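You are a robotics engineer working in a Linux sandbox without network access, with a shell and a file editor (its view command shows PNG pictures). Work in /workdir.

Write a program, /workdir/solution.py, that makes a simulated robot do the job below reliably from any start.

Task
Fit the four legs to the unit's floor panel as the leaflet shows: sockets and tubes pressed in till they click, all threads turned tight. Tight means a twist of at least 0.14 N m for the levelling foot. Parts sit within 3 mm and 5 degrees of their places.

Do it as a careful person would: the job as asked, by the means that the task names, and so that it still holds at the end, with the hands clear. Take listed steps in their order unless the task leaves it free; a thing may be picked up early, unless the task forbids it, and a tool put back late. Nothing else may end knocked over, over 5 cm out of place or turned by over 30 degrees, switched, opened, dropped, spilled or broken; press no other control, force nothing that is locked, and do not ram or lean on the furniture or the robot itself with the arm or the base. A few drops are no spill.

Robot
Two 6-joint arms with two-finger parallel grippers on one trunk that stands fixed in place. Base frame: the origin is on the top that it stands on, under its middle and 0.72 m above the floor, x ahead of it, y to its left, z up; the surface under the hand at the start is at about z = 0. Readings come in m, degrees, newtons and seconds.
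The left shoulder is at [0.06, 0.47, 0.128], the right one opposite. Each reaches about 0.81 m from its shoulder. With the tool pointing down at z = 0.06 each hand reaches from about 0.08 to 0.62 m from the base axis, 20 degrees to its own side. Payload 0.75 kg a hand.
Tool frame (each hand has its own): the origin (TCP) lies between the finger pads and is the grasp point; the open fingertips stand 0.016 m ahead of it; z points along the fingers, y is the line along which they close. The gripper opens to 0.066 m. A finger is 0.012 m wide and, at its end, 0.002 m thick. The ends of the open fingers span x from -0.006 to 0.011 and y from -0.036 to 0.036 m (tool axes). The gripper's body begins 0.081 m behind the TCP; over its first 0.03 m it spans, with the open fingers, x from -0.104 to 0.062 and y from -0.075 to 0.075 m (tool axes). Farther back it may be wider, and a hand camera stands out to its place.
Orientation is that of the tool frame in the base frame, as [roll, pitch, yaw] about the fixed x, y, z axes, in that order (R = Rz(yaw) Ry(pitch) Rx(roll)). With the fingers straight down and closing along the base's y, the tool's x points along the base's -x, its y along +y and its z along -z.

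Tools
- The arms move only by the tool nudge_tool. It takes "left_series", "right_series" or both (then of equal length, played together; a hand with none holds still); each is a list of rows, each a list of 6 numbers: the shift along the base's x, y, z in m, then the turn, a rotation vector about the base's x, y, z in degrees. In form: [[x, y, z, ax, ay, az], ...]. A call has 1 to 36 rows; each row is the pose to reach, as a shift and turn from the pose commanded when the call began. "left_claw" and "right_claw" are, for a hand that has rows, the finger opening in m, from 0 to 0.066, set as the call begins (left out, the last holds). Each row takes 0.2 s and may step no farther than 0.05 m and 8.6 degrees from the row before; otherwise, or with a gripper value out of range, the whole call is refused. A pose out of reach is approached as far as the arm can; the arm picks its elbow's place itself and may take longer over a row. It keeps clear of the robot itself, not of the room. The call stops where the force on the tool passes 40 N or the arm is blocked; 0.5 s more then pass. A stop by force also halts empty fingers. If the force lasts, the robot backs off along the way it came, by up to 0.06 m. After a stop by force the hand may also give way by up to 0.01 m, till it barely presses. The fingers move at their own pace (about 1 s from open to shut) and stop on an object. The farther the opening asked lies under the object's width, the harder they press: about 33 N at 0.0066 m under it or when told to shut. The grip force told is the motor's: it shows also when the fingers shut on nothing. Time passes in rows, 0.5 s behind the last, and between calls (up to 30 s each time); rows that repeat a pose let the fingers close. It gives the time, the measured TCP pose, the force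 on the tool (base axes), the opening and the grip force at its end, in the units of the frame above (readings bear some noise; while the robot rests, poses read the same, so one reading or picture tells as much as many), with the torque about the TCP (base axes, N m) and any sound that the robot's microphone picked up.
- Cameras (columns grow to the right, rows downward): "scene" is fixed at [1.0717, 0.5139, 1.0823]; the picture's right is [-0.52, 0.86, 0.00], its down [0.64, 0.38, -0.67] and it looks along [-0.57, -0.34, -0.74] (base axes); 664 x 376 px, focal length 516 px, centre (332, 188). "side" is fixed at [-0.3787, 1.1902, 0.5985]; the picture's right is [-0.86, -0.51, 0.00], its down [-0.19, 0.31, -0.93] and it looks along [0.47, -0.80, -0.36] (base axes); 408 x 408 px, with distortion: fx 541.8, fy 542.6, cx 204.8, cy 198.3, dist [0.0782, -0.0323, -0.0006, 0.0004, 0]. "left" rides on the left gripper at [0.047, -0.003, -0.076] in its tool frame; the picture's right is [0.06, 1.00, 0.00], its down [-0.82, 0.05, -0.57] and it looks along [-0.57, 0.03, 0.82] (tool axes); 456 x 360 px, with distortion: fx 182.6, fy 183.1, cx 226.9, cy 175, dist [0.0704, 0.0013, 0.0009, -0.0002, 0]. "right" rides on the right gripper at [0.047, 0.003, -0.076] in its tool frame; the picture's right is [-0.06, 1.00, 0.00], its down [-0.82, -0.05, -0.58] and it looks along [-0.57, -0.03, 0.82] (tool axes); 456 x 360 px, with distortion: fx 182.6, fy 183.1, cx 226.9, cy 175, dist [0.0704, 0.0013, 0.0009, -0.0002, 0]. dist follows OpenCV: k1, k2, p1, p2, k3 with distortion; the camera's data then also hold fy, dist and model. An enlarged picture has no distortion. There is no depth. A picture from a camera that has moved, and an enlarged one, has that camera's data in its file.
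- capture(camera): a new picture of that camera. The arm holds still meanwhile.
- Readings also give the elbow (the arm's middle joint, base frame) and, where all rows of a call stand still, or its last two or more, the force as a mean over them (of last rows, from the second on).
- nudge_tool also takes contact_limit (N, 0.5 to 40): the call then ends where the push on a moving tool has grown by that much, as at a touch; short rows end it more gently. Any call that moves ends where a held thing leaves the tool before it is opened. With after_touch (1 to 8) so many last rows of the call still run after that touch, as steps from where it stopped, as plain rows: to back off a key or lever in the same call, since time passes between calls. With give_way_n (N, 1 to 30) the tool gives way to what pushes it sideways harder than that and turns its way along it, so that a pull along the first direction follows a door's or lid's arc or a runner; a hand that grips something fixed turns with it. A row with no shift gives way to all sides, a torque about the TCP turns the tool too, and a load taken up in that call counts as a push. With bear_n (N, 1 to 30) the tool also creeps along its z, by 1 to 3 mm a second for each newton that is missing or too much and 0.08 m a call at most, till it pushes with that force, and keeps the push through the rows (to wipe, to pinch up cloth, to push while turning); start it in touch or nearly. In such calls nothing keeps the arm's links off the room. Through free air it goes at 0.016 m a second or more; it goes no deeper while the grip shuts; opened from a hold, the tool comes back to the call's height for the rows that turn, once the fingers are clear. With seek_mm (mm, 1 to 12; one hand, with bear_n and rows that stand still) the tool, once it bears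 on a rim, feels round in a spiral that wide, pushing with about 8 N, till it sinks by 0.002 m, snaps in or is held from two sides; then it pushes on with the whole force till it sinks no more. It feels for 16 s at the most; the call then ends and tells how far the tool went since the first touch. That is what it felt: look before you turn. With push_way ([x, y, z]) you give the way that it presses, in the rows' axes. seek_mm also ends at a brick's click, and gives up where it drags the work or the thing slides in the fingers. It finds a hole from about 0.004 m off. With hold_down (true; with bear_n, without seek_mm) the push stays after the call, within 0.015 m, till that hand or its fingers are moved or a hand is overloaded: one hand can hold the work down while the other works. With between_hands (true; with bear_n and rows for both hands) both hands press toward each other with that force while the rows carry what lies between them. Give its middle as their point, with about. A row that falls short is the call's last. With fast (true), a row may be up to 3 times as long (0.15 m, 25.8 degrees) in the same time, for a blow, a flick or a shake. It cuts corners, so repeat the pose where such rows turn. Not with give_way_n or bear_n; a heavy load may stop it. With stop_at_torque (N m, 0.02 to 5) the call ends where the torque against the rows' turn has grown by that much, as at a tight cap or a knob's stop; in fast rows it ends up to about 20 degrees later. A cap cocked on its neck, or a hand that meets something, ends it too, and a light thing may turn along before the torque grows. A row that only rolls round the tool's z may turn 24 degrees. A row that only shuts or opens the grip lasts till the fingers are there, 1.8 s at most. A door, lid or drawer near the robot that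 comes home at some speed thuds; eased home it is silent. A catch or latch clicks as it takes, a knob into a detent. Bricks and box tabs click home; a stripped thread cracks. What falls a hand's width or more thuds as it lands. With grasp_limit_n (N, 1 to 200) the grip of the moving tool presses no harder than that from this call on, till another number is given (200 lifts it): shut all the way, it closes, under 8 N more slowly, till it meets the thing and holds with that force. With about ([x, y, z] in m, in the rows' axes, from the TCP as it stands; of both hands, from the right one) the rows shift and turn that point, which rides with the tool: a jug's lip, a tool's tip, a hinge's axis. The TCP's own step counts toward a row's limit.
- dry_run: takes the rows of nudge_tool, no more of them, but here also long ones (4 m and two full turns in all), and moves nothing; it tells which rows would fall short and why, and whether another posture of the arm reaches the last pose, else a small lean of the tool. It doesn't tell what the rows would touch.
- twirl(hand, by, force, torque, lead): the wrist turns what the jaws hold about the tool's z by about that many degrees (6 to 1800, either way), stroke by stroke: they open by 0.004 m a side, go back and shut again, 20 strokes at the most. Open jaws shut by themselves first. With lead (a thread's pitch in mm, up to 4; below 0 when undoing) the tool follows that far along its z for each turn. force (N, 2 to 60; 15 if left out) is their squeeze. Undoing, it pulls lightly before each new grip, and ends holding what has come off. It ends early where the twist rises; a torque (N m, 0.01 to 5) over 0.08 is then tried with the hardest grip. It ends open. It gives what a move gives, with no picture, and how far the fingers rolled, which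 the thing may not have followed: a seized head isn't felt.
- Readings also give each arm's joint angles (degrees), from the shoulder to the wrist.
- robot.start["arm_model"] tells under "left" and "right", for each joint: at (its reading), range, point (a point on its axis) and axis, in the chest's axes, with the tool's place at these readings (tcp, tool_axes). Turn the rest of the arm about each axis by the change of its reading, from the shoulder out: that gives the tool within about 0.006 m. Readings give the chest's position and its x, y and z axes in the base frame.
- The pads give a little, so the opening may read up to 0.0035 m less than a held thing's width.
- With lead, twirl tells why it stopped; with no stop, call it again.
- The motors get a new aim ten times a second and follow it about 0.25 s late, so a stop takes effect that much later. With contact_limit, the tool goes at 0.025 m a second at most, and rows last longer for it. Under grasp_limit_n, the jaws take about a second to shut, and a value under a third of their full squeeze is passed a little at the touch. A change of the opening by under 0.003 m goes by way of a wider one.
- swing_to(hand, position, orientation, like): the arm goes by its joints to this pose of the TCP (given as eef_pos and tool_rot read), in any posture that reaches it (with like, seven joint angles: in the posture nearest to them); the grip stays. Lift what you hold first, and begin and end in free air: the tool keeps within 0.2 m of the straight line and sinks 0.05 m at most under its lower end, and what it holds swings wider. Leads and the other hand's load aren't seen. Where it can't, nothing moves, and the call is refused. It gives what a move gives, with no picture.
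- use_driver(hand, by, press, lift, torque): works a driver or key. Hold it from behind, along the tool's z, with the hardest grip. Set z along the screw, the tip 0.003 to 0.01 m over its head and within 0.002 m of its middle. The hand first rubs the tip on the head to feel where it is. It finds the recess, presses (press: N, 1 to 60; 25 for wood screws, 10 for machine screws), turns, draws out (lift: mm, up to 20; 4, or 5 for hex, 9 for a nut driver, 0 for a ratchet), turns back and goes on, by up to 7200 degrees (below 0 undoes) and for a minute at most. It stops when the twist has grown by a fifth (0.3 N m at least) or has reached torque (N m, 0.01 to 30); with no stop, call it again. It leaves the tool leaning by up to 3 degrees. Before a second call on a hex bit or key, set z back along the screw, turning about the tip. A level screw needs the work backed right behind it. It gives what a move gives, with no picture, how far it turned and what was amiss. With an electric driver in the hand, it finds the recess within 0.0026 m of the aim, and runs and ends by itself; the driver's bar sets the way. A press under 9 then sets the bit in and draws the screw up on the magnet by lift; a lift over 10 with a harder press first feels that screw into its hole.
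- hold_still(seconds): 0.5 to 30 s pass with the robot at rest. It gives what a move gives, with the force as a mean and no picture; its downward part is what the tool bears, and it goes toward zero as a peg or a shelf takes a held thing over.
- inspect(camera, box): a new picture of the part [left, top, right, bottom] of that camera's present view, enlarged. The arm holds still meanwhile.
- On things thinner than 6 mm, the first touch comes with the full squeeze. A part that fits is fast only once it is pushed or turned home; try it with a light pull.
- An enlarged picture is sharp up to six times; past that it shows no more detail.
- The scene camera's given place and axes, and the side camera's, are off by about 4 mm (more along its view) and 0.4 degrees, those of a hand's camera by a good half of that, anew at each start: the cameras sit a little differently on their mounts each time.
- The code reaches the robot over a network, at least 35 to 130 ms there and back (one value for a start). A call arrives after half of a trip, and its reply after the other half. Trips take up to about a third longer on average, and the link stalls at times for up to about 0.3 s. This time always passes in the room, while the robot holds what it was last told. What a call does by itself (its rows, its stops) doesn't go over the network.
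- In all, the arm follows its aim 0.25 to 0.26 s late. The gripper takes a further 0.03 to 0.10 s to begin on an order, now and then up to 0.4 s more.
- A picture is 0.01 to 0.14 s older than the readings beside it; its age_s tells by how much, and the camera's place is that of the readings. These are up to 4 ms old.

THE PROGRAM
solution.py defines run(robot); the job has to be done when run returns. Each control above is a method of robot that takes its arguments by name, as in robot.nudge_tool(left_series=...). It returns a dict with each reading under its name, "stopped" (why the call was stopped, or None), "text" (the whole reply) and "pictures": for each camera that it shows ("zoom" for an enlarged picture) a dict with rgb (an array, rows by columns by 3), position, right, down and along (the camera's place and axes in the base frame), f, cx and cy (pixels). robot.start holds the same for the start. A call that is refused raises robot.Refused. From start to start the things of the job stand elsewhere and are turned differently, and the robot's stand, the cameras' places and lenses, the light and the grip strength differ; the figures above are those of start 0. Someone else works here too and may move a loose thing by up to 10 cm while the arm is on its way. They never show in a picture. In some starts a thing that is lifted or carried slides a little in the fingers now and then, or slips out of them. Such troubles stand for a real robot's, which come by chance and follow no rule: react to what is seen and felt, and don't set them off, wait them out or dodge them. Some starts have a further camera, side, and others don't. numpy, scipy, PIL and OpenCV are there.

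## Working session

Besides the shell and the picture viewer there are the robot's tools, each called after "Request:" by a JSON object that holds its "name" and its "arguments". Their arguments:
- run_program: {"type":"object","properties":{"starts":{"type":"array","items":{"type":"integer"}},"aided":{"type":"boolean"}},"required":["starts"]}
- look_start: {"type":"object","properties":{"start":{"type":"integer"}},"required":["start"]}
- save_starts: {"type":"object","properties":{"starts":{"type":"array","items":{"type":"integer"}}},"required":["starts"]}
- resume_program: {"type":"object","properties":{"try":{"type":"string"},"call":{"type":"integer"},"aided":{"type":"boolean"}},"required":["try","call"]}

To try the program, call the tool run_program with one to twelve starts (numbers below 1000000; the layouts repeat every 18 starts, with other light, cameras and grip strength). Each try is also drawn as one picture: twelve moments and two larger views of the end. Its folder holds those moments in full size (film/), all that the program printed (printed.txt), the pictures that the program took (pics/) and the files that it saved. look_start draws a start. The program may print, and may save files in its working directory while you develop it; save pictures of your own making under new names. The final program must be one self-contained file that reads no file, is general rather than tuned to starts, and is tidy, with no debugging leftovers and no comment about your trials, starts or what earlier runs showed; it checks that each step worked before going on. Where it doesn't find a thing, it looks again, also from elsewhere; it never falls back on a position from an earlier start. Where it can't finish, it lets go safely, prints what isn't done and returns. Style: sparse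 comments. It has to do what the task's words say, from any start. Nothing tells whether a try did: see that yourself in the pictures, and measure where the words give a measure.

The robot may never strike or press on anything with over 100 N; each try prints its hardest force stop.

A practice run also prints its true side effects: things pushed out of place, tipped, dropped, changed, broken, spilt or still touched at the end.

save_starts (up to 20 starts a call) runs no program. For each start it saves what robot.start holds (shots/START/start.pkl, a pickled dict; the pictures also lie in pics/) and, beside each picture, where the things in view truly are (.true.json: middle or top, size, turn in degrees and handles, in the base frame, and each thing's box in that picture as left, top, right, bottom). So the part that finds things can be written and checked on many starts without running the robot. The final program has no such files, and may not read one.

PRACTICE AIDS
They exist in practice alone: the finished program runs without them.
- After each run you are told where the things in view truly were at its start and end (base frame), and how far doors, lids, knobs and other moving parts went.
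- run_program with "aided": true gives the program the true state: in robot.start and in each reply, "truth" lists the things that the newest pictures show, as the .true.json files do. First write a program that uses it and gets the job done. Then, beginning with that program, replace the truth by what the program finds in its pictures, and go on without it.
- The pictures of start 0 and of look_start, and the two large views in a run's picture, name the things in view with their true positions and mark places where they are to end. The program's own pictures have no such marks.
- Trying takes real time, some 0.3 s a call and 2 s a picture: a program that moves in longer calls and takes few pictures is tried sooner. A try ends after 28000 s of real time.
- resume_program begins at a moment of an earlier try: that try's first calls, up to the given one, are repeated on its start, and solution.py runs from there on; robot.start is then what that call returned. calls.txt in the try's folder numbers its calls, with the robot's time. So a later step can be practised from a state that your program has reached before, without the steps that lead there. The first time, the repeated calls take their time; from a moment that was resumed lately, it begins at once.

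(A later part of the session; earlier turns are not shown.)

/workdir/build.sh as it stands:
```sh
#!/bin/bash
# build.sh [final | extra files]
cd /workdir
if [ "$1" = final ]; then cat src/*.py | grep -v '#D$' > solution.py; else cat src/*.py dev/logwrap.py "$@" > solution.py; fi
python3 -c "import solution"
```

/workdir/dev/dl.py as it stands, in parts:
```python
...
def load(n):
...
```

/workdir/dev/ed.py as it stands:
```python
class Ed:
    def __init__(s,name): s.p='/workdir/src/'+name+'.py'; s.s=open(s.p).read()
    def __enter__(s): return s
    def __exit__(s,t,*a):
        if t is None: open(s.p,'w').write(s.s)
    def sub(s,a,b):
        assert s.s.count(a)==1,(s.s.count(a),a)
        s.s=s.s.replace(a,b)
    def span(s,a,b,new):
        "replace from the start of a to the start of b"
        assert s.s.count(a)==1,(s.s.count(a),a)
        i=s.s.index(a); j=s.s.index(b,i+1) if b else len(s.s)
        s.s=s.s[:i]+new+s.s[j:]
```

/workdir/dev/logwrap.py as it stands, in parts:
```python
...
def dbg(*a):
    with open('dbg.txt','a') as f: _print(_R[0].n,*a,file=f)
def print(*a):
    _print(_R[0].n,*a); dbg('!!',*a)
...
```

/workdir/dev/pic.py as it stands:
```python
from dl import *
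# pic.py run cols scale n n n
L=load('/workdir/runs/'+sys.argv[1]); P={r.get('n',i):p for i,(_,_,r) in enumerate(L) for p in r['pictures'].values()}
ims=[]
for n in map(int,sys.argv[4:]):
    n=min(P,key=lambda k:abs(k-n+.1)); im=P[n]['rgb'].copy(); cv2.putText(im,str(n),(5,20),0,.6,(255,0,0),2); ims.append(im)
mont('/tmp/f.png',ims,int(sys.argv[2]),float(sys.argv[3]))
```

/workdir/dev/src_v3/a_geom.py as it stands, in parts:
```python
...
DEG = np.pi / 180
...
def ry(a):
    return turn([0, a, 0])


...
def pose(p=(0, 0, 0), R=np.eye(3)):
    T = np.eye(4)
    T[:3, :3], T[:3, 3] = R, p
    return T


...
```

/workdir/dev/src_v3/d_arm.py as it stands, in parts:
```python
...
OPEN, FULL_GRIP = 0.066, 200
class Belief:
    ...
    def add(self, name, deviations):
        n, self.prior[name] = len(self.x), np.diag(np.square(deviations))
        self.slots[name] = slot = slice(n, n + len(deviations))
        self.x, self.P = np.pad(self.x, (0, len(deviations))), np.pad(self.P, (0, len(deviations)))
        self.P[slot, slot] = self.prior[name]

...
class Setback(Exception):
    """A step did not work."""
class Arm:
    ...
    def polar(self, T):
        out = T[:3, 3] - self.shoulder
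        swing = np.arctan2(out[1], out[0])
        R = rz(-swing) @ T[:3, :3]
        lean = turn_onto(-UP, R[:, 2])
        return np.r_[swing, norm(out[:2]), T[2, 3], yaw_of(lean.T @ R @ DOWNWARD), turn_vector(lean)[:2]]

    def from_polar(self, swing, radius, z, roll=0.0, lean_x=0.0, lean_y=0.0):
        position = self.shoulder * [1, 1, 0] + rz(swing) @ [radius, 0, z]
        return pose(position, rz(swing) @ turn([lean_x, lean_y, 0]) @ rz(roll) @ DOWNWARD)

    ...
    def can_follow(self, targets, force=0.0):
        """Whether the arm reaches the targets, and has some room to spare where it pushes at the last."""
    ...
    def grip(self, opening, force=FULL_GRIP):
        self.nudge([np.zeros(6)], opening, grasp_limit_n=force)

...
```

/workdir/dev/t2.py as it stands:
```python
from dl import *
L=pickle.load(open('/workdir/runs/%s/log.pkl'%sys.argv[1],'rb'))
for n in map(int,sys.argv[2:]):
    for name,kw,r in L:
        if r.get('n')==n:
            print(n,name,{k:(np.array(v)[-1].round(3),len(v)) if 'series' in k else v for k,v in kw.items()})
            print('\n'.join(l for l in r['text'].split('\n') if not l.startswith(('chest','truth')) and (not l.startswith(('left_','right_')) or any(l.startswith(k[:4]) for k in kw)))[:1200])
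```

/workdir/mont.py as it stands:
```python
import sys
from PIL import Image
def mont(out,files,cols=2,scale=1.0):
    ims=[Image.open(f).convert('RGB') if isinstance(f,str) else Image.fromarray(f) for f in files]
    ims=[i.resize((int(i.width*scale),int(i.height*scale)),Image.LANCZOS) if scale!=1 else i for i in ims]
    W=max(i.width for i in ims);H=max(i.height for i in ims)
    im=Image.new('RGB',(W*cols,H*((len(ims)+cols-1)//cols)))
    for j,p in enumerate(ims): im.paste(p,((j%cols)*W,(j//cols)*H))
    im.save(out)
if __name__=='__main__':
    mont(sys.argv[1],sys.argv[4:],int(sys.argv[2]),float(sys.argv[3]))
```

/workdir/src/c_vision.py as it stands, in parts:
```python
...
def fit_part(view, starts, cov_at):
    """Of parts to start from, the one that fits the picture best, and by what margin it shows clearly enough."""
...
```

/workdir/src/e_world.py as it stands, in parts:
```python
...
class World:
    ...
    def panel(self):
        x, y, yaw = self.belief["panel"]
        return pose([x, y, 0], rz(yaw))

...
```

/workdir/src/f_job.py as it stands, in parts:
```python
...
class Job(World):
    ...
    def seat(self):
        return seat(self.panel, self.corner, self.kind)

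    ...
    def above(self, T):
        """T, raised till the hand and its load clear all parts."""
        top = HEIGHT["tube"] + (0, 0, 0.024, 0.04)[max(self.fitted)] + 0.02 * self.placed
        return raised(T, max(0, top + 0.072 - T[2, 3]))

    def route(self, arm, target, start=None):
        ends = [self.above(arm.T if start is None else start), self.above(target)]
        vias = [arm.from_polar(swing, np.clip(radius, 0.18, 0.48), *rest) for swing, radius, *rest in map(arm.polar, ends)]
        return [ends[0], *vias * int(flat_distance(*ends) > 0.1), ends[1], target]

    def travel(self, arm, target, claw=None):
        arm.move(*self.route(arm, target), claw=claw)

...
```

Request:
{"name": "run_program", "arguments": {"starts": [10800,10819,10838,10857,10877,10898,10918,10937,10957,10976,10995,11014], "aided": true}}

```text
start 10800: the program ran to its end; ended at 1036 s after 575 calls; force stops 0; side effects: none; picture: runs/021_start10800/film.png
truly, at the start (base frame, m): unit floor panel middle [0.252, 0.018, 0.009], turned 1.0 degrees; leg socket middle [0.203, 0.257, 0.02], turned -99.0 degrees; leg tube middle [0.466, 0.303, 0.045], turned 153.0 degrees; levelling foot middle [0.507, 0.379, 0.018], turned -89.0 degrees; leg socket middle [0.438, -0.362, 0.02], turned 176.0 degrees; leg tube middle [0.501, -0.279, 0.045], turned -42.0 degrees; levelling foot middle [0.359, -0.299, 0.018], turned 87.0 degrees; leg socket middle [0.23, 0.401, 0.02], turned 13.0 degrees; leg tube middle [0.321, 0.47, 0.045], turned 108.0 degrees; levelling foot middle [0.101, 0.209, 0.018], turned 120.0 degrees; leg socket middle [0.119, -0.211, 0.02], turned -134.0 degrees; leg tube middle [0.314, -0.196, 0.045], turned -166.0 degrees; levelling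 foot middle [0.241, -0.354, 0.018], turned -89.0 degrees; leaflet middle [0.608, 0.06, 0.092], turned -91.0 degrees; spoon rest middle [0.327, -0.438, 0.025], turned 0.0 degrees; spoon rest middle [0.419, -0.438, 0.025], turned 0.0 degrees
truly, at the end (base frame, m): unit floor panel middle [0.252, 0.019, 0.009], turned 1.0 degrees; leg socket middle [0.39, 0.102, 0.028], turned -89.0 degrees; leg tube middle [0.39, 0.102, 0.069], turned 76.0 degrees; levelling foot middle [0.11, 0.096, 0.112], turned -126.0 degrees; leg socket middle [0.393, -0.058, 0.028], turned -179.0 degrees; leg tube middle [0.393, -0.058, 0.069], turned 31.0 degrees; levelling foot middle [0.393, -0.058, 0.112], turned -179.0 degrees; leg socket middle [0.11, 0.096, 0.028], turned 1.0 degrees; leg tube middle [0.11, 0.096, 0.069], turned 19.0 degrees; levelling foot middle [0.39, 0.102, 0.112], turned 100.0 degrees; leg socket middle [0.113, -0.064, 0.028], turned -179.0 degrees; leg tube middle [0.113, -0.064, 0.069], turned -152.0 degrees; levelling foot middle [0.113, -0.064, 0.112], turned -72.0 degrees; cross divider middle [0.315, -0.51, 0.027], turned 0.0 degrees; spoon rest middle [0.235, -0.438, 0.025], turned 0.0 degrees; spoon rest middle [0.327, -0.438, 0.025], turned 0.0 degrees
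407 Setback: a foot does not go into its place

start 10819: the program ran to its end; ended at 1054 s after 593 calls; force stops 0; side effects: none; picture: runs/021_start10819/film.png
truly, at the start (base frame, m): unit floor panel middle [0.353, 0.048, 0.009], turned -93.0 degrees; leg socket middle [0.049, 0.281, 0.02], turned 16.0 degrees; leg tube middle [0.363, 0.46, 0.045], turned 91.0 degrees; levelling foot middle [0.426, 0.298, 0.018], turned 110.0 degrees; leg socket middle [0.346, -0.324, 0.02], turned -109.0 degrees; leg tube middle [0.403, -0.245, 0.045], turned 160.0 degrees; levelling foot middle [0.293, -0.198, 0.018], turned 133.0 degrees; leg socket middle [0.182, 0.408, 0.02], turned 11.0 degrees; leg tube middle [0.219, 0.313, 0.045], turned -36.0 degrees; levelling foot middle [0.298, 0.342, 0.018], turned 167.0 degrees; leg socket middle [0.082, -0.275, 0.02], turned -109.0 degrees; leg tube middle [0.5, -0.378, 0.045], turned -49.0 degrees; levelling foot middle [0.172, -0.05, 0.018], turned -177.0 degrees; spoon rest middle [0.419, -0.438, 0.025], turned 0.0 degrees; spoon rest middle [0.327, -0.438, 0.025], turned 0.0 degrees; cross divider middle [0.315, -0.51, 0.027], turned 0.0 degrees
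truly, at the end (base frame, m): unit floor panel middle [0.352, 0.047, 0.009], turned -93.0 degrees; leg socket middle [0.28, 0.191, 0.028], turned 87.0 degrees; leg tube middle [0.44, 0.183, 0.069], turned -77.0 degrees; levelling foot middle [0.28, 0.191, 0.112], turned 48.0 degrees; leg socket middle [0.424, -0.097, 0.028], turned -93.0 degrees; leg tube middle [0.265, -0.088, 0.069], turned 172.0 degrees; levelling foot middle [0.424, -0.097, 0.112], turned -142.0 degrees; leg socket middle [0.44, 0.183, 0.028], turned -93.0 degrees; leg tube middle [0.28, 0.191, 0.069], turned 7.0 degrees; levelling foot middle [0.44, 0.183, 0.112], turned 178.0 degrees; leg socket middle [0.265, -0.088, 0.028], turned -93.0 degrees; leg tube middle [0.424, -0.097, 0.069], turned 7.0 degrees; levelling foot middle [0.265, -0.088, 0.112], turned 154.0 degrees; cross divider middle [0.315, -0.51, 0.027], turned 0.0 degrees; spoon rest middle [0.235, -0.438, 0.025], turned 0.0 degrees; spoon rest middle [0.327, -0.438, 0.025], turned 0.0 degrees
72 Setback: the socket has turned in the fingers

start 10838: the program ran to its end; ended at 1011 s after 550 calls; force stops 0; side effects: none; picture: runs/021_start10838/film.png
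truly, at the start (base frame, m): unit floor panel middle [0.319, 0.052, 0.009], turned -90.0 degrees; leg socket middle [0.466, 0.418, 0.02], turned 139.0 degrees; leg tube middle [0.348, 0.331, 0.045], turned -91.0 degrees; levelling foot middle [0.37, 0.431, 0.018], turned 2.0 degrees; leg socket middle [0.095, -0.084, 0.02], turned -72.0 degrees; leg tube middle [0.267, -0.177, 0.045], turned -168.0 degrees; levelling foot middle [0.101, 0.03, 0.018], turned 55.0 degrees; leg socket middle [0.258, 0.3, 0.02], turned -75.0 degrees; leg tube middle [0.158, 0.283, 0.045], turned -135.0 degrees; levelling foot middle [0.244, 0.39, 0.018], turned 166.0 degrees; leg socket middle [0.606, -0.279, 0.02], turned 92.0 degrees; leg tube middle [0.155, -0.239, 0.045], turned 172.0 degrees; levelling foot middle [0.258, -0.359, 0.018], turned 124.0 degrees; leaflet middle [0.581, 0.071, 0.092], turned -83.0 degrees
truly, at the end (base frame, m): unit floor panel middle [0.319, 0.052, 0.009], turned -90.0 degrees; leg socket middle [0.238, 0.192, 0.028], turned 90.0 degrees; leg tube middle [0.238, 0.192, 0.069], turned -150.0 degrees; levelling foot middle [0.238, 0.192, 0.112], turned -30.0 degrees; leg socket middle [0.399, -0.088, 0.028], turned 90.0 degrees; leg tube middle [0.239, -0.088, 0.069], turned -153.0 degrees; levelling foot middle [0.399, -0.088, 0.112], turned 150.0 degrees; leg socket middle [0.398, 0.192, 0.028], turned -180.0 degrees; leg tube middle [0.398, 0.192, 0.069], turned 152.0 degrees; levelling foot middle [0.398, 0.192, 0.112], turned 167.0 degrees; leg socket middle [0.239, -0.088, 0.028], turned -180.0 degrees; leg tube middle [0.399, -0.088, 0.069], turned -154.0 degrees; levelling foot middle [0.239, -0.088, 0.112], turned 121.0 degrees; cross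 divider middle [0.315, -0.51, 0.027], turned 0.0 degrees; spoon rest middle [0.235, -0.438, 0.025], turned 0.0 degrees; spoon rest middle [0.327, -0.438, 0.025], turned 0.0 degrees

start 10857: the program ran to its end; ended at 1080 s after 570 calls; force stops 0; side effects: none; picture: runs/021_start10857/film.png
truly, at the start (base frame, m): unit floor panel middle [0.311, -0.005, 0.009], turned -92.0 degrees; leg socket middle [0.286, 0.397, 0.02], turned -16.0 degrees; leg tube middle [0.352, 0.269, 0.045], turned 170.0 degrees; levelling foot middle [0.146, 0.272, 0.018], turned 78.0 degrees; leg socket middle [0.302, -0.421, 0.02], turned -96.0 degrees; leg tube middle [0.517, -0.447, 0.045], turned -141.0 degrees; levelling foot middle [0.439, -0.325, 0.018], turned -129.0 degrees; leg socket middle [0.24, 0.287, 0.02], turned 137.0 degrees; leg tube middle [0.43, 0.284, 0.045], turned 71.0 degrees; levelling foot middle [0.595, 0.279, 0.018], turned 168.0 degrees; leg socket middle [0.265, -0.314, 0.02], turned -132.0 degrees; leg tube middle [0.115, -0.297, 0.045], turned 148.0 degrees; levelling foot middle [0.379, -0.237, 0.018], turned -9.0 degrees; leaflet middle [0.597, -0.024, 0.092], turned -91.0 degrees; spoon rest middle [0.327, -0.488, 0.025], turned 0.0 degrees; spoon rest middle [0.235, -0.488, 0.025], turned 0.0 degrees
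truly, at the end (base frame, m): unit floor panel middle [0.31, -0.006, 0.009], turned -92.0 degrees; leg socket middle [0.234, 0.137, 0.028], turned -2.0 degrees; leg tube middle [0.234, 0.137, 0.069], turned 141.0 degrees; levelling foot middle [0.394, 0.132, 0.112], turned 77.0 degrees; leg socket middle [0.227, -0.143, 0.028], turned -92.0 degrees; leg tube middle [0.386, -0.148, 0.069], turned -85.0 degrees; levelling foot middle [0.386, -0.148, 0.112], turned -69.0 degrees; leg socket middle [0.394, 0.132, 0.028], turned 178.0 degrees; leg tube middle [0.394, 0.132, 0.069], turned 42.0 degrees; levelling foot middle [0.234, 0.137, 0.112], turned -17.0 degrees; leg socket middle [0.386, -0.148, 0.028], turned 178.0 degrees; leg tube middle [0.227, -0.143, 0.069], turned 147.0 degrees; levelling foot middle [0.227, -0.143, 0.112], turned 140.0 degrees; spoon rest middle [0.235, -0.488, 0.025], turned 0.0 degrees; spoon rest middle [0.327, -0.488, 0.025], turned 0.0 degrees; cross divider middle [0.315, -0.56, 0.027], turned 0.0 degrees

start 10877: the program ran to its end; ended at 1350 s after 667 calls; force stops 0; side effects: none; picture: runs/021_start10877/film.png
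truly, at the start (base frame, m): unit floor panel middle [0.293, 0.021, 0.009], turned -1.0 degrees; leg socket middle [0.207, 0.218, 0.02], turned -9.0 degrees; leg tube middle [0.412, 0.484, 0.045], turned 38.0 degrees; levelling foot middle [0.299, 0.351, 0.018], turned -128.0 degrees; leg socket middle [0.348, -0.343, 0.02], turned -68.0 degrees; leg tube middle [0.172, -0.324, 0.045], turned 1.0 degrees; levelling foot middle [0.462, -0.203, 0.018], turned -35.0 degrees; leg socket middle [0.548, 0.343, 0.02], turned -91.0 degrees; leg tube middle [0.295, 0.473, 0.045], turned 31.0 degrees; levelling foot middle [0.388, 0.306, 0.018], turned -92.0 degrees; leg socket middle [0.454, -0.338, 0.02], turned 114.0 degrees; leg tube middle [0.305, -0.153, 0.045], turned -125.0 degrees; levelling foot middle [0.262, -0.291, 0.018], turned 23.0 degrees; spoon rest middle [0.327, -0.438, 0.025], turned 0.0 degrees; leaflet middle [0.608, 0.031, 0.092], turned -91.0 degrees; spoon rest middle [0.235, -0.438, 0.025], turned 0.0 degrees
truly, at the end (base frame, m): unit floor panel middle [0.275, 0.016, 0.009], turned -7.0 degrees; leg socket middle [0.146, 0.113, 0.028], turned 83.0 degrees; leg tube middle [0.424, 0.077, 0.069], turned -121.0 degrees; levelling foot middle [0.423, 0.077, 0.113], turned -73.0 degrees; leg socket middle [0.126, -0.046, 0.028], turned -97.0 degrees; leg tube middle [0.126, -0.046, 0.069], turned 20.0 degrees; levelling foot middle [0.403, -0.082, 0.112], turned 67.0 degrees; leg socket middle [0.424, 0.077, 0.028], turned 83.0 degrees; leg tube middle [0.146, 0.113, 0.069], turned -49.0 degrees; levelling foot middle [0.146, 0.113, 0.112], turned -133.0 degrees; leg socket middle [0.403, -0.082, 0.028], turned 173.0 degrees; leg tube middle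 [0.403, -0.082, 0.069], turned -85.0 degrees; levelling foot middle [0.126, -0.046, 0.112], turned 31.0 degrees; cross divider middle [0.315, -0.51, 0.027], turned 0.0 degrees; spoon rest middle [0.235, -0.438, 0.025], turned 0.0 degrees; spoon rest middle [0.327, -0.438, 0.025], turned 0.0 degrees
71 Setback: the left arm was stopped: stopped in row 14 (left hand): the held thing left the tool; the commanded pose is now the measured one

start 10898: the program ran to its end; ended at 1082 s after 599 calls; force stops 0; side effects: none; picture: runs/021_start10898/film.png
truly, at the start (base frame, m): unit floor panel middle [0.263, 0.077, 0.009], turned 179.0 degrees; leg socket middle [0.451, 0.296, 0.02], turned 54.0 degrees; leg tube middle [0.235, 0.272, 0.045], turned 108.0 degrees; levelling foot middle [0.339, 0.26, 0.018], turned -32.0 degrees; leg socket middle [0.247, -0.278, 0.02], turned 4.0 degrees; leg tube middle [0.186, -0.35, 0.045], turned -80.0 degrees; levelling foot middle [0.154, -0.173, 0.018], turned -85.0 degrees; leg socket middle [0.127, 0.35, 0.02], turned 118.0 degrees; leg tube middle [0.499, 0.437, 0.045], turned 106.0 degrees; levelling foot middle [0.287, 0.348, 0.018], turned -169.0 degrees; leg socket middle [0.375, -0.227, 0.02], turned 37.0 degrees; leg tube middle [0.512, -0.248, 0.045], turned -98.0 degrees; levelling foot middle [0.25, -0.143, 0.018], turned -54.0 degrees; leaflet middle [0.596, 0.108, 0.092], turned -89.0 degrees
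truly, at the end (base frame, m): unit floor panel middle [0.254, 0.051, 0.009], turned 170.0 degrees; leg socket middle [0.129, 0.154, 0.028], turned -10.0 degrees; leg tube middle [0.405, 0.106, 0.069], turned 60.0 degrees; levelling foot middle [0.129, 0.154, 0.112], turned -84.0 degrees; leg socket middle [0.102, -0.004, 0.028], turned -10.0 degrees; leg tube middle [0.102, -0.004, 0.069], turned -163.0 degrees; levelling foot middle [0.102, -0.004, 0.112], turned -170.0 degrees; leg socket middle [0.405, 0.106, 0.028], turned 80.0 degrees; leg tube middle [0.129, 0.154, 0.069], turned -62.0 degrees; levelling foot middle [0.405, 0.106, 0.112], turned -145.0 degrees; leg socket middle [0.378, -0.051, 0.028], turned 170.0 degrees; leg tube middle [0.378, -0.051, 0.069], turned -62.0 degrees; levelling foot middle [0.378, -0.051, 0.112], turned -108.0 degrees; cross divider middle [0.315, -0.51, 0.027], turned 0.0 degrees; spoon rest middle [0.235, -0.438, 0.025], turned 0.0 degrees; spoon rest middle [0.327, -0.438, 0.025], turned 0.0 degrees
68 Setback: the left arm was stopped: out of reach
83 Setback: the left arm was stopped: out of reach

start 10918: the program ran to its end; ended at 1051 s after 573 calls; force stops 0; side effects: none; picture: runs/021_start10918/film.png
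truly, at the start (base frame, m): unit floor panel middle [0.346, 0.021, 0.009], turned -89.0 degrees; leg socket middle [0.555, 0.35, 0.02], turned -66.0 degrees; leg tube middle [0.316, 0.257, 0.045], turned -88.0 degrees; levelling foot middle [0.118, 0.343, 0.018], turned 156.0 degrees; leg socket middle [0.499, -0.267, 0.02], turned -31.0 degrees; leg tube middle [0.371, -0.312, 0.045], turned -167.0 degrees; levelling foot middle [0.252, -0.285, 0.018], turned -65.0 degrees; leg socket middle [0.285, 0.465, 0.02], turned -72.0 degrees; leg tube middle [0.132, 0.245, 0.045], turned -16.0 degrees; levelling foot middle [0.113, 0.164, 0.018], turned 51.0 degrees; leg socket middle [0.099, 0.015, 0.02], turned -55.0 degrees; leg tube middle [0.498, -0.399, 0.045], turned -22.0 degrees; levelling foot middle [0.248, -0.373, 0.018], turned -92.0 degrees; leaflet middle [0.596, 0.057, 0.092], turned -95.0 degrees; spoon rest middle [0.327, -0.438, 0.025], turned 0.0 degrees; spoon rest middle [0.235, -0.438, 0.025], turned 0.0 degrees
truly, at the end (base frame, m): unit floor panel middle [0.344, 0.02, 0.009], turned -89.0 degrees; leg socket middle [0.422, 0.162, 0.028], turned 91.0 degrees; leg tube middle [0.262, 0.159, 0.069], turned -41.0 degrees; levelling foot middle [0.262, 0.159, 0.112], turned 168.0 degrees; leg socket middle [0.267, -0.121, 0.028], turned 91.0 degrees; leg tube middle [0.427, -0.118, 0.069], turned -122.0 degrees; levelling foot middle [0.267, -0.121, 0.112], turned -92.0 degrees; leg socket middle [0.262, 0.159, 0.028], turned -179.0 degrees; leg tube middle [0.422, 0.162, 0.069], turned -46.0 degrees; levelling foot middle [0.422, 0.162, 0.112], turned 68.0 degrees; leg socket middle [0.427, -0.118, 0.028], turned 1.0 degrees; leg tube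 middle [0.267, -0.121, 0.069], turned 11.0 degrees; levelling foot middle [0.427, -0.118, 0.112], turned -125.0 degrees; cross divider middle [0.315, -0.51, 0.027], turned 0.0 degrees; spoon rest middle [0.235, -0.438, 0.025], turned 0.0 degrees; spoon rest middle [0.327, -0.438, 0.025], turned 0.0 degrees

start 10937: the program ran to its end; ended at 997 s after 555 calls; force stops 0; side effects: none; picture: runs/021_start10937/film.png
truly, at the start (base frame, m): unit floor panel middle [0.333, 0.001, 0.009], turned -85.0 degrees; leg socket middle [0.266, 0.277, 0.02], turned 94.0 degrees; leg tube middle [0.147, 0.183, 0.045], turned -47.0 degrees; levelling foot middle [0.516, 0.272, 0.018], turned 116.0 degrees; leg socket middle [0.549, -0.409, 0.02], turned -123.0 degrees; leg tube middle [0.423, -0.229, 0.045], turned -173.0 degrees; levelling foot middle [0.302, -0.345, 0.018], turned -101.0 degrees; leg socket middle [0.184, 0.365, 0.02], turned -49.0 degrees; leg tube middle [0.408, 0.332, 0.045], turned -64.0 degrees; levelling foot middle [0.28, 0.376, 0.018], turned -69.0 degrees; leg socket middle [0.073, -0.325, 0.02], turned -175.0 degrees; leg tube middle [0.485, -0.314, 0.045], turned -167.0 degrees; levelling foot middle [0.35, -0.252, 0.018], turned -77.0 degrees; leaflet middle [0.599, -0.01, 0.092], turned -90.0 degrees; spoon rest middle [0.327, -0.488, 0.025], turned 0.0 degrees; spoon rest middle [0.419, -0.488, 0.025], turned 0.0 degrees
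truly, at the end (base frame, m): unit floor panel middle [0.332, 0.001, 0.009], turned -85.0 degrees; leg socket middle [0.241, 0.134, 0.028], turned 95.0 degrees; leg tube middle [0.4, 0.148, 0.069], turned -74.0 degrees; levelling foot middle [0.241, 0.134, 0.112], turned -49.0 degrees; leg socket middle [0.423, -0.132, 0.028], turned 5.0 degrees; leg tube middle [0.423, -0.132, 0.069], turned -126.0 degrees; levelling foot middle [0.264, -0.145, 0.112], turned -82.0 degrees; leg socket middle [0.4, 0.148, 0.028], turned -85.0 degrees; leg tube middle [0.241, 0.134, 0.069], turned -105.0 degrees; levelling foot middle [0.4, 0.148, 0.112], turned -79.0 degrees; leg socket middle [0.264, -0.145, 0.028], turned -175.0 degrees; leg tube middle [0.264, -0.145, 0.069], turned -101.0 degrees; levelling foot middle [0.423, -0.131, 0.112], turned -115.0 degrees; spoon rest middle [0.235, -0.488, 0.025], turned 0.0 degrees; spoon rest middle [0.327, -0.488, 0.025], turned 0.0 degrees; cross divider middle [0.315, -0.56, 0.027], turned 0.0 degrees

start 10957: the program ran to its end; ended at 1087 s after 578 calls; force stops 0; side effects: none; picture: runs/021_start10957/film.png
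truly, at the start (base frame, m): unit floor panel middle [0.337, 0.02, 0.009], turned 92.0 degrees; leg socket middle [0.293, 0.348, 0.02], turned -164.0 degrees; leg tube middle [0.163, 0.313, 0.045], turned 84.0 degrees; levelling foot middle [0.444, 0.466, 0.018], turned 138.0 degrees; leg socket middle [0.178, -0.228, 0.02], turned 158.0 degrees; leg tube middle [0.147, 0.044, 0.045], turned 99.0 degrees; levelling foot middle [0.253, -0.373, 0.018], turned -85.0 degrees; leg socket middle [0.073, 0.097, 0.02], turned 90.0 degrees; leg tube middle [0.367, 0.278, 0.045], turned -61.0 degrees; levelling foot middle [0.074, 0.325, 0.018], turned 116.0 degrees; leg socket middle [0.359, -0.228, 0.02], turned 107.0 degrees; leg tube middle [0.542, -0.299, 0.045], turned -101.0 degrees; levelling foot middle [0.415, -0.324, 0.018], turned -102.0 degrees; spoon rest middle [0.327, -0.438, 0.025], turned 0.0 degrees; spoon rest middle [0.235, -0.438, 0.025], turned 0.0 degrees; spoon rest middle [0.419, -0.438, 0.025], turned 0.0 degrees
truly, at the end (base frame, m): unit floor panel middle [0.336, 0.02, 0.009], turned 92.0 degrees; leg socket middle [0.412, 0.162, 0.028], turned 92.0 degrees; leg tube middle [0.412, 0.162, 0.069], turned 41.0 degrees; levelling foot middle [0.252, 0.158, 0.112], turned 78.0 degrees; leg socket middle [0.26, -0.122, 0.028], turned -178.0 degrees; leg tube middle [0.42, -0.118, 0.069], turned 146.0 degrees; levelling foot middle [0.42, -0.118, 0.112], turned 173.0 degrees; leg socket middle [0.252, 0.158, 0.028], turned 2.0 degrees; leg tube middle [0.252, 0.158, 0.069], turned -89.0 degrees; levelling foot middle [0.412, 0.162, 0.112], turned 135.0 degrees; leg socket middle [0.42, -0.118, 0.028], turned -178.0 degrees; leg tube middle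 [0.26, -0.122, 0.069], turned -59.0 degrees; levelling foot middle [0.26, -0.122, 0.112], turned -117.0 degrees; cross divider middle [0.315, -0.51, 0.027], turned 0.0 degrees; spoon rest middle [0.235, -0.438, 0.025], turned 0.0 degrees; spoon rest middle [0.327, -0.438, 0.025], turned 0.0 degrees

start 10976: the program ran to its end; ended at 1081 s after 596 calls; force stops 0; side effects: none; picture: runs/021_start10976/film.png
truly, at the start (base frame, m): unit floor panel middle [0.353, -0.029, 0.009], turned -86.0 degrees; leg socket middle [0.16, 0.266, 0.02], turned -139.0 degrees; leg tube middle [0.472, 0.23, 0.045], turned 48.0 degrees; levelling foot middle [0.353, 0.287, 0.018], turned -59.0 degrees; leg socket middle [0.391, -0.317, 0.02], turned 157.0 degrees; leg tube middle [0.21, -0.283, 0.045], turned 74.0 degrees; levelling foot middle [0.534, -0.339, 0.018], turned -28.0 degrees; leg socket middle [0.124, 0.353, 0.02], turned 144.0 degrees; leg tube middle [0.27, 0.222, 0.045], turned 132.0 degrees; levelling foot middle [0.391, 0.413, 0.018], turned -107.0 degrees; leg socket middle [0.441, -0.406, 0.02], turned -73.0 degrees; leg tube middle [0.222, -0.436, 0.045], turned -114.0 degrees; levelling foot middle [0.107, -0.293, 0.018], turned -157.0 degrees; spoon rest middle [0.419, -0.488, 0.025], turned 0.0 degrees; spoon rest middle [0.327, -0.488, 0.025], turned 0.0 degrees; cross divider middle [0.315, -0.56, 0.027], turned 0.0 degrees
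truly, at the end (base frame, m): unit floor panel middle [0.352, -0.028, 0.009], turned -86.0 degrees; leg socket middle [0.421, 0.117, 0.028], turned -176.0 degrees; leg tube middle [0.261, 0.105, 0.069], turned -4.0 degrees; levelling foot middle [0.421, 0.117, 0.112], turned -86.0 degrees; leg socket middle [0.442, -0.162, 0.028], turned -86.0 degrees; leg tube middle [0.442, -0.162, 0.069], turned 18.0 degrees; levelling foot middle [0.282, -0.174, 0.112], turned 27.0 degrees; leg socket middle [0.261, 0.105, 0.028], turned 94.0 degrees; leg tube middle [0.421, 0.117, 0.069], turned 113.0 degrees; levelling foot middle [0.261, 0.105, 0.112], turned -177.0 degrees; leg socket middle [0.282, -0.174, 0.028], turned -86.0 degrees; leg tube middle [0.282, -0.174, 0.069], turned -69.0 degrees; levelling foot middle [0.442, -0.162, 0.112], turned 132.0 degrees; spoon rest middle [0.236, -0.489, 0.025], turned 0.0 degrees; spoon rest middle [0.327, -0.488, 0.025], turned 0.0 degrees; cross divider middle [0.315, -0.56, 0.027], turned 0.0 degrees
72 Setback: the socket has turned in the fingers

start 10995: the program ran to its end; ended at 1087 s after 570 calls; force stops 0; side effects: none; picture: runs/021_start10995/film.png
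truly, at the start (base frame, m): unit floor panel middle [0.315, 0.04, 0.009], turned -90.0 degrees; leg socket middle [0.495, 0.411, 0.02], turned -150.0 degrees; leg tube middle [0.377, 0.311, 0.045], turned -129.0 degrees; levelling foot middle [0.051, 0.27, 0.018], turned -52.0 degrees; leg socket middle [0.204, -0.195, 0.02], turned -56.0 degrees; leg tube middle [0.524, -0.285, 0.045], turned 18.0 degrees; levelling foot middle [0.048, -0.099, 0.018], turned 46.0 degrees; leg socket middle [0.294, 0.399, 0.02], turned 144.0 degrees; leg tube middle [0.473, 0.088, 0.045], turned -179.0 degrees; levelling foot middle [0.277, 0.302, 0.018], turned -126.0 degrees; leg socket middle [0.212, -0.35, 0.02], turned -88.0 degrees; leg tube middle [0.41, -0.286, 0.045], turned 172.0 degrees; levelling foot middle [0.604, -0.335, 0.018], turned 107.0 degrees; leaflet middle [0.597, 0.021, 0.092], turned -91.0 degrees; spoon rest middle [0.235, -0.438, 0.025], turned 0.0 degrees; spoon rest middle [0.327, -0.438, 0.025], turned 0.0 degrees
truly, at the end (base frame, m): unit floor panel middle [0.315, 0.04, 0.009], turned -90.0 degrees; leg socket middle [0.235, 0.18, 0.028], turned 90.0 degrees; leg tube middle [0.395, 0.179, 0.069], turned -143.0 degrees; levelling foot middle [0.395, 0.179, 0.112], turned -9.0 degrees; leg socket middle [0.394, -0.101, 0.028], turned 0.0 degrees; leg tube middle [0.234, -0.1, 0.069], turned 152.0 degrees; levelling foot middle [0.394, -0.101, 0.112], turned -15.0 degrees; leg socket middle [0.395, 0.179, 0.028], turned 90.0 degrees; leg tube middle [0.235, 0.18, 0.069], turned -105.0 degrees; levelling foot middle [0.235, 0.18, 0.112], turned 97.0 degrees; leg socket middle [0.234, -0.1, 0.028], turned -90.0 degrees; leg tube middle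 [0.394, -0.101, 0.069], turned -98.0 degrees; levelling foot middle [0.234, -0.1, 0.112], turned 157.0 degrees; cross divider middle [0.315, -0.51, 0.027], turned 0.0 degrees; spoon rest middle [0.235, -0.438, 0.025], turned 0.0 degrees; spoon rest middle [0.327, -0.438, 0.025], turned 0.0 degrees

start 11014: the program ran to its end; ended at 1033 s after 567 calls; force stops 0; side effects: none; picture: runs/021_start11014/film.png
truly, at the start (base frame, m): unit floor panel middle [0.33, 0.039, 0.009], turned -93.0 degrees; leg socket middle [0.417, 0.358, 0.02], turned -37.0 degrees; leg tube middle [0.518, 0.397, 0.045], turned 21.0 degrees; levelling foot middle [0.354, 0.474, 0.018], turned 5.0 degrees; leg socket middle [0.44, -0.218, 0.02], turned -36.0 degrees; leg tube middle [0.551, -0.269, 0.045], turned 109.0 degrees; levelling foot middle [0.176, -0.271, 0.018], turned -147.0 degrees; leg socket middle [0.14, 0.244, 0.02], turned 123.0 degrees; leg tube middle [0.38, 0.274, 0.045], turned -157.0 degrees; levelling foot middle [0.247, 0.349, 0.018], turned 36.0 degrees; leg socket middle [0.345, -0.287, 0.02], turned -142.0 degrees; leg tube middle [0.436, -0.343, 0.045], turned -53.0 degrees; levelling foot middle [0.206, -0.371, 0.018], turned 81.0 degrees; leaflet middle [0.595, 0.009, 0.092], turned -92.0 degrees; spoon rest middle [0.327, -0.438, 0.025], turned 0.0 degrees; spoon rest middle [0.419, -0.438, 0.025], turned 0.0 degrees
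truly, at the end (base frame, m): unit floor panel middle [0.329, 0.04, 0.009], turned -93.0 degrees; leg socket middle [0.257, 0.184, 0.028], turned -93.0 degrees; leg tube middle [0.417, 0.175, 0.069], turned -116.0 degrees; levelling foot middle [0.417, 0.175, 0.112], turned -12.0 degrees; leg socket middle [0.401, -0.105, 0.028], turned 87.0 degrees; leg tube middle [0.401, -0.105, 0.069], turned -17.0 degrees; levelling foot middle [0.241, -0.096, 0.112], turned -146.0 degrees; leg socket middle [0.417, 0.175, 0.028], turned 87.0 degrees; leg tube middle [0.257, 0.184, 0.069], turned -178.0 degrees; levelling foot middle [0.257, 0.184, 0.112], turned 19.0 degrees; leg socket middle [0.241, -0.096, 0.028], turned -93.0 degrees; leg tube middle [0.241, -0.096, 0.069], turned -71.0 degrees; levelling foot middle [0.401, -0.105, 0.112], turned 35.0 degrees; cross divider middle [0.315, -0.51, 0.027], turned 0.0 degrees; spoon rest middle [0.235, -0.438, 0.025], turned 0.0 degrees; spoon rest middle [0.327, -0.438, 0.025], turned 0.0 degrees
```

```bash
cd /workdir/dev; cp -r ../src src_v4; f() { grep -v -e settle -e stroke -e ' press ' -e ' near ' ../runs/021_start$1/dbg.txt | awk -v a=$2 -v b=$3 '$1>a && $1<b' | cut -c1-170; echo; }; f 10800 395 425; f 10898 60 112; f 10877 60 240 | grep -v ' lower '; python3 t2.py 021_start10898 68 83 | grep -e 'out of' -e eef -e angles
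```

```text
396    table fit foot [-1.63 -0.52 -0.62] tilt 0 0.38
398    gripped 0.0533 [0.91 0.14 0.82] 30.0
399    option cost 0.03 of 0.03 32 polar [-83.04   0.38   0.13 -13.97  -0.21  -0.62]
401    held fit [ 5.28  4.33 36.57] [ 2.16  4.33  1.77 -7.71  6.09  3.2 ] 0.08 0.0533
401    held fit [ 5.26  4.62 36.44] [ 2.15  4.62  1.64 -8.06  6.35  7.45] 0.10 0.0533
405    lower 1 [ 0.48 -2.2  19.51 -0.75 -0.16 -0.04] [0.2, -1.2, 13.0] 0.0533 []
406    lower 4 [ 0.98 -1.41 19.41 -0.58 -0.28 -0.12] [-0.3, -0.5, 9.9] 0.0533 []
407    lower 8 [ 1.36 -1.6  18.94 -0.64 -0.35 -0.09] [1.0, -1.6, 14.5] 0.0533 []
407 !! Setback: a foot does not go into its place
414    option cost 0.09 of 0.09 32 polar [-82.64   0.38   0.13  53.13   0.01 -10.74]
416    held fit [ 5.04  0.04 34.91] [-0.22 -4.58 -1.53  8.   -0.73 -3.68] 0.34 0.0533
419    lower 1 [ 0.13 -0.18 12.69  0.02 -0.02  0.01] [0.2, 0.7, 7.7] 0.0533 []
424    on leg True [-0.48  0.04 11.55  0.3  -0.6   0.04] 275 0.87

61 survey [('s', 0.376, -0.228), ('s', 0.452, 0.292), ('t', 0.512, -0.248), ('f', 0.156, -0.176), ('f', 0.252, -0.144), ('f', 0.336, 0.256), ('s', 0.248, -0.28), ('f', 0.
61 CK socket [0.13 0.35] left 1 left t=100 wall=196
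63    option cost 0.49 of 0.49 32 polar [-77.93   0.32   0.04   0.82   0.     0.  ]
67    table fit socket [ 0.32 -0.09 -0.11] tilt 0 0.30
68 !! Setback: the left arm was stopped: out of reach
77 CK socket [0.13 0.35] left 1 left t=144 wall=235
78    option cost 0.82 of 0.82 32 polar [-77.95   0.32   0.04 -44.08   0.     0.  ]
82    table fit socket [-0.08 -0.65 -0.12] tilt 0 0.30
83 !! Setback: the left arm was stopped: out of reach
92 CK socket [0.13 0.35] left 0 left t=163 wall=257
98    option cost 1.56 of 1.32 32 polar [-42.52   0.47   0.04 -19.77   0.     0.  ]
102    table fit socket [ 0.17 -0.32 -0.1 ] tilt 0 0.28
104    gripped 0.0416 [ 0.39 -0.31  0.2 ] 33.0
105    option cost 0.06 of 0.06 32 polar [-42.71   0.47   0.04 -47.7    0.04  -0.09]
107    held fit [ 1.02 -0.44 35.53] [-1.56 -0.44  0.35 -0.05 -0.   -0.05] 0.30 0.0416
110    lower 5 [-0.13  0.57  5.17 -0.23 -0.04  0.39] [1.1, -0.9, 11.0] 0.0416 []
111    lower 14 [ 0.07  0.42 -0.42 -0.16  0.07  0.44] [1.5, -0.5, 17.0] 0.0416 ['heard: snap']

61 survey [('f', 0.38, 0.308), ('f', 0.46, -0.2), ('s', 0.344, -0.34), ('s', 0.452, -0.332), ('s', 0.54, 0.348), ('t', 0.3, -0.152), ('f', 0.26, -0.288), ('f', 0.292, 0.3
61 CK socket [0.2  0.22] left 1 left t=100 wall=206
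63    option cost 0.01 of 0.01 32 polar [-76.04   0.37   0.04  14.52   0.     0.  ]
67    table fit socket [ 1.29 -0.   -0.22] tilt 0 0.29
69    gripped 0.0414 [-0.61 -0.89  0.25] 33.2
70    option cost 0.01 of 0.01 32 polar [-75.9    0.38   0.04  23.01   0.17  -0.46]
71 !! Setback: the left arm was stopped: stopped in row 14 (left hand): the held thing left the tool; the commanded pose is now the measured one
133 survey [('s', 0.452, -0.332), ('s', 0.54, 0.348), ('f', 0.38, 0.312), ('s', 0.348, -0.336), ('t', 0.3, -0.148), ('f', 0.46, -0.196), ('f', 0.292, 0.356), ('f', 0.26, 
133 CK socket [0.16 0.06] left 1 left t=234 wall=533
135    option cost 0.06 of 0.06 0 polar [-75.62   0.42   0.05 -30.     0.     0.  ]
139    table fit socket [ 0.55  1.14 -0.94] tilt 0 0.29
141    gripped 0.0411 [ 0.07 -0.34  1.2 ] 32.2
142    option cost 0.01 of 0.01 0 polar [-43.13   0.4    0.04   5.07   0.16  -0.5 ]
144    held fit [ 1.62 -0.34 35.66] [-0.8  -0.34 -0.54  0.37 -0.44 -0.03] 0.30 0.0411
149 CK socket [ 0.35 -0.34] right 2 right t=299 wall=598
151    option cost 0.30 of 0.30 32 polar [78.09  0.43  0.04 -8.91  0.    0.  ]
155    table fit socket [-0.69 -1.93  0.67] tilt 0 0.29
157    gripped 0.0407 [ 0.33 -0.59  0.28] 32.6
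158    option cost 0.03 of 0.03 32 polar [ 77.99   0.43   0.04 -31.16  -0.19  -0.04]
160    held fit [ 0.91  0.15 35.84] [-0.59  0.15  0.56  0.02 -0.22  0.03] 0.30 0.0407
169    on leg True [ 0.1   0.04  0.16 -0.03  0.24 -0.03] 232 1.00
169 CK socket [0.35 0.2 ] left 1 left t=339 wall=658
171    option cost 0.02 of 0.02 32 polar [-76.06   0.37   0.04  17.21   0.     0.  ]
175    table fit socket [-0.73 -0.35 -0.16] tilt 0 0.29
177    gripped 0.0418 [0.03 0.27 0.82] 32.7
178    option cost 0.05 of 0.05 32 polar [-75.86   0.38   0.04  44.97  -0.07  -0.27]
180    held fit [ 1.05  0.05 36.99] [-0.67  0.05  1.16  0.01 -0.11  0.02] 0.28 0.0418
189    on leg True [ 0.53 -0.18 -0.89 -0.12  0.1   0.05] 240 1.00
189 CK socket [0.54 0.35] left 0 left t=379 wall=714
190    option cost 0.40 of 0.40 32 polar [-44.78   0.52   0.04  14.69   0.     0.  ]
194    table fit socket [ 0.41  0.48 -0.09] tilt 0 0.30
196    gripped 0.0418 [-0.   -1.35  0.94] 33.1
197    option cost 0.58 of 0.58 32 polar [-44.84   0.52   0.04 -74.17  -0.57   0.06]
200    held fit [ 0.52  0.24 36.82] [-0.41  0.24  0.89 -0.17 -0.29  3.44] 0.30 0.0414
210    on leg True [-0.35 -0.22 -0.78  0.5  -0.09 -0.06] 241 1.00
210 CK socket [ 0.45 -0.33] right 3 right t=421 wall=783
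212    option cost 0.18 of 0.18 32 polar [48.29  0.55  0.04 15.28  0.    0.  ]
216    table fit socket [ 0.35 -0.84  0.72] tilt 0 0.30
218    gripped 0.0411 [ 0.8  -0.26  0.29] 32.8
219    option cost 0.48 of 0.48 32 polar [48.47  0.55  0.04 80.95  0.26 -0.06]
221    held fit [ 1.08  0.23 35.55] [-1.02  0.23  0.25 -0.06 -0.21  0.34] 0.30 0.0411
234    on leg True [-0.16 -0.03  0.11  0.18  0.01  0.02] 232 1.00
234 CK tube [0.28 0.48] left 1 left t=470 wall=868
236    option cost 0.00 of 0.00 0 polar [ 2.56  0.22  0.05 -0.    0.    0.  ]

left_eef_pos: [0.1375, 0.3497, 0.0459]
left_joint angles: [64.6, -31.0, 0.0, 155.8, -6.4, 55.7, -13.4]
left hand out of reach, approached as far as the arm can: row 3 (row 3: the arm would meet the robot's body; short by 0.009 m and 0.0 degrees)
left_eef_pos: [0.142, 0.3455, 0.0634]
left_joint angles: [64.6, -33.5, 0.0, 153.3, -6.9, 59.4, 31.5]
left hand out of reach, approached as far as the arm can: row 2 (row 2: the arm would meet the robot's body; short by 0.011 m and 0.0 degrees)
```

```bash
cd /workdir/dev; python3 t2.py 021_start10898 63 78 93 94 95 96 97 98 | cut -c1-330; cat > t3.py <<'EOF'
from dl import *
L=pickle.load(open('/workdir/runs/021_start10898/log.pkl','rb'))
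for n in (63,64,66,68):
    name,kw,r=L[n]; print(n,name, np.array(kw['left_series'])[:,:3].round(3).tolist()[-40:] if n in(63,68) else np.array(kw['left_series'])[-1,:3], r.get('left_eef_pos'))
EOF
python3 t3.py; python3 pic.py 021_start10800 2 1.5 401 416
```

```text
63 dry_run {'left_series': (array([ -0.155,  -0.3  ,  -0.248,   2.357,   5.653, -80.446]), 30)}
every row is in reach
78 dry_run {'left_series': (array([ -0.13 ,   0.081,  -0.19 ,   8.299,   5.738, -61.464]), 34)}
every row is in reach
93 dry_run {'left_series': (array([  0.133,   0.069,  -0.205,   6.138,   7.612, -15.741]), 21)}
left hand would fall short: row 8, 9 (row 8: the arm would meet the robot's body; short by 0.038 m and 1.0 degrees; another posture of the arm reaches the last pose)
94 dry_run {'left_series': (array([ 0.133,  0.069, -0.205,  5.38 ,  6.551, -0.779]), 22)}
left hand would fall short: row 9, 10 (row 9: the arm would meet the robot's body; short by 0.037 m and 1.0 degrees; another posture of the arm reaches the last pose)
95 dry_run {'left_series': (array([ 0.133,  0.069, -0.205,  5.38 ,  6.551, -0.779]), 22)}
left hand would fall short: row 9, 10 (row 9: the arm would meet the robot's body; short by 0.057 m and 1.0 degrees; another posture of the arm reaches the last pose)
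96 dry_run {'left_series': (array([ 0.133,  0.069, -0.205,  4.562,  5.417, 14.174]), 21)}
left hand would fall short: row 8, 9 (row 8: the arm would meet the robot's body; short by 0.042 m and 1.0 degrees; another posture of the arm reaches the last pose)
97 dry_run {'left_series': (array([  0.133,   0.069,  -0.205,   6.138,   7.612, -15.741]), 23)}
left hand would fall short: row 10, 11 (row 10: the arm would meet the robot's body; short by 0.032 m and 1.0 degrees; another posture of the arm reaches the last pose)
98 dry_run {'left_series': (array([ 0.133,  0.069, -0.205,  5.38 ,  6.551, -0.779]), 30)}
every row is in reach
63 dry_run [[-0.001, -0.011, -0.005], [-0.005, -0.032, -0.014], [-0.012, -0.052, -0.023], [-0.02, -0.072, -0.032], [-0.03, -0.09, -0.042], [-0.041, -0.107, -0.051], [-0.054, -0.122, -0.06], [-0.068, -0.135, -0.069], [-0.083, -0.147, -0.078], [-0.099, -0.157, -0.087], [-0.115, -0.166, -0.096], [-0.133, -0.146, -0.1], [-0.14, -0.133, -0.125], [-0.14, -0.133, -0.165], [-0.142, -0.133, -0.205], [-0.142, -0.133, -0.21], [-0.141, -0.133, -0.169], [-0.14, -0.133, -0.129], [-0.135, -0.142, -0.1], [-0.121, -0.178, -0.1], [-0.12, -0.215, -0.1], [-0.125, -0.253, -0.099], [-0.134, -0.292, -0.099], [-0.148, -0.327, -0.102], [-0.148, -0.327, -0.142], [-0.149, -0.328, -0.182], [-0.15, -0.328, -0.208], [-0.15, -0.328, -0.218], [-0.154, -0.308, -0.244], [-0.155, -0.3, -0.248]] None
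64 nudge_tool [-0.14  -0.132 -0.1  ] [0.1407, 0.351, 0.1621]
66 nudge_tool [-0.001 -0.    -0.093] [0.1388, 0.3531, 0.0686]
68 nudge_tool [[-0.002, -0.001, -0.01], [-0.003, -0.001, -0.025], [-0.003, -0.001, -0.034], [-0.001, 0.0, -0.038], [-0.001, 0.0, -0.038], [-0.001, 0.0, -0.038], [-0.001, -0.003, -0.035]] [0.1375, 0.3497, 0.0459]
```

View /tmp/f.png

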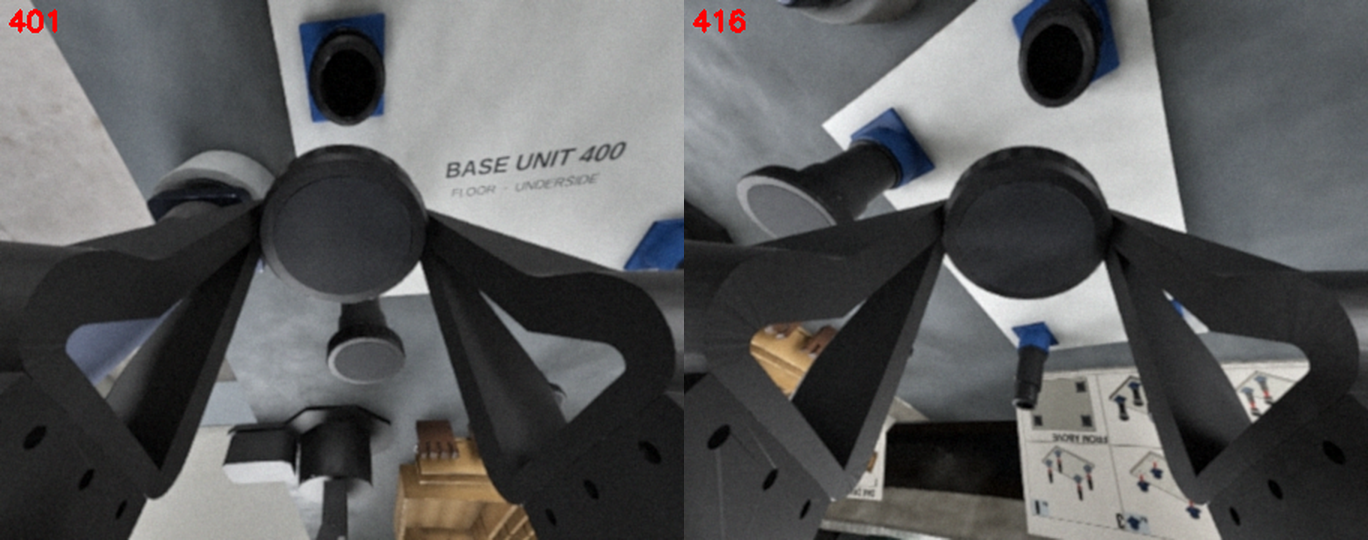

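```bash
cd /workdir/dev; cat > p1.py <<'EOF'
from ed import Ed
with Ed('f_job') as e:
    e.sub('''            if arm.can_follow(self.route(arm, hands[0]) + hands[1:], force):
''','''            way = self.route(arm, hands[0])
            if arm.can_follow(way) and (len(hands) == 1 or arm.can_follow(way + hands[1:], force)):
''')
    e.sub('''            part, margin = fit_part(view, starts, cov_at)
''','''            part, margin = fit_part(view, starts, cov_at)
            askew = abs(arm.T[:3, 1] @ part.T[:3, 2])
            margin -= 0.03 * max(0, askew / DEG - 2)
''')
EOF
python3 p1.py; cat > e10.py <<'EOF'

_put=Job.put_on; _seen=set()
def _drop(self,arm):
    k=sum(self.fitted)
    if k not in _seen and k in(0,1,2,5,10):
        _seen.add(k); rng=np.random.default_rng(int(abs(self.panel[0,3])*1e7)+k)
        if k==0 or rng.uniform()<.5:
            a,b=arm.polar(arm.T),arm.polar(self.seat()); s=rng.uniform(0,1); p=a+s*(b-a)
            lean=rng.choice([20,35,50,60])
            T=self.above(arm.from_polar(p[0],np.clip(p[1],.3,.48),0,0)@pose(R=ry(-lean*DEG)))
            self.travel(arm,T); arm.grip(OPEN); arm.grip(0)
            dbg('DROP',self.kind,lean,T[:3,3])
            raise Setback('test drop')
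    return _put(self,arm)
Job.put_on=_drop
EOF
cd ..; ./build.sh dev/e10.py
```

```text
(no output)
```

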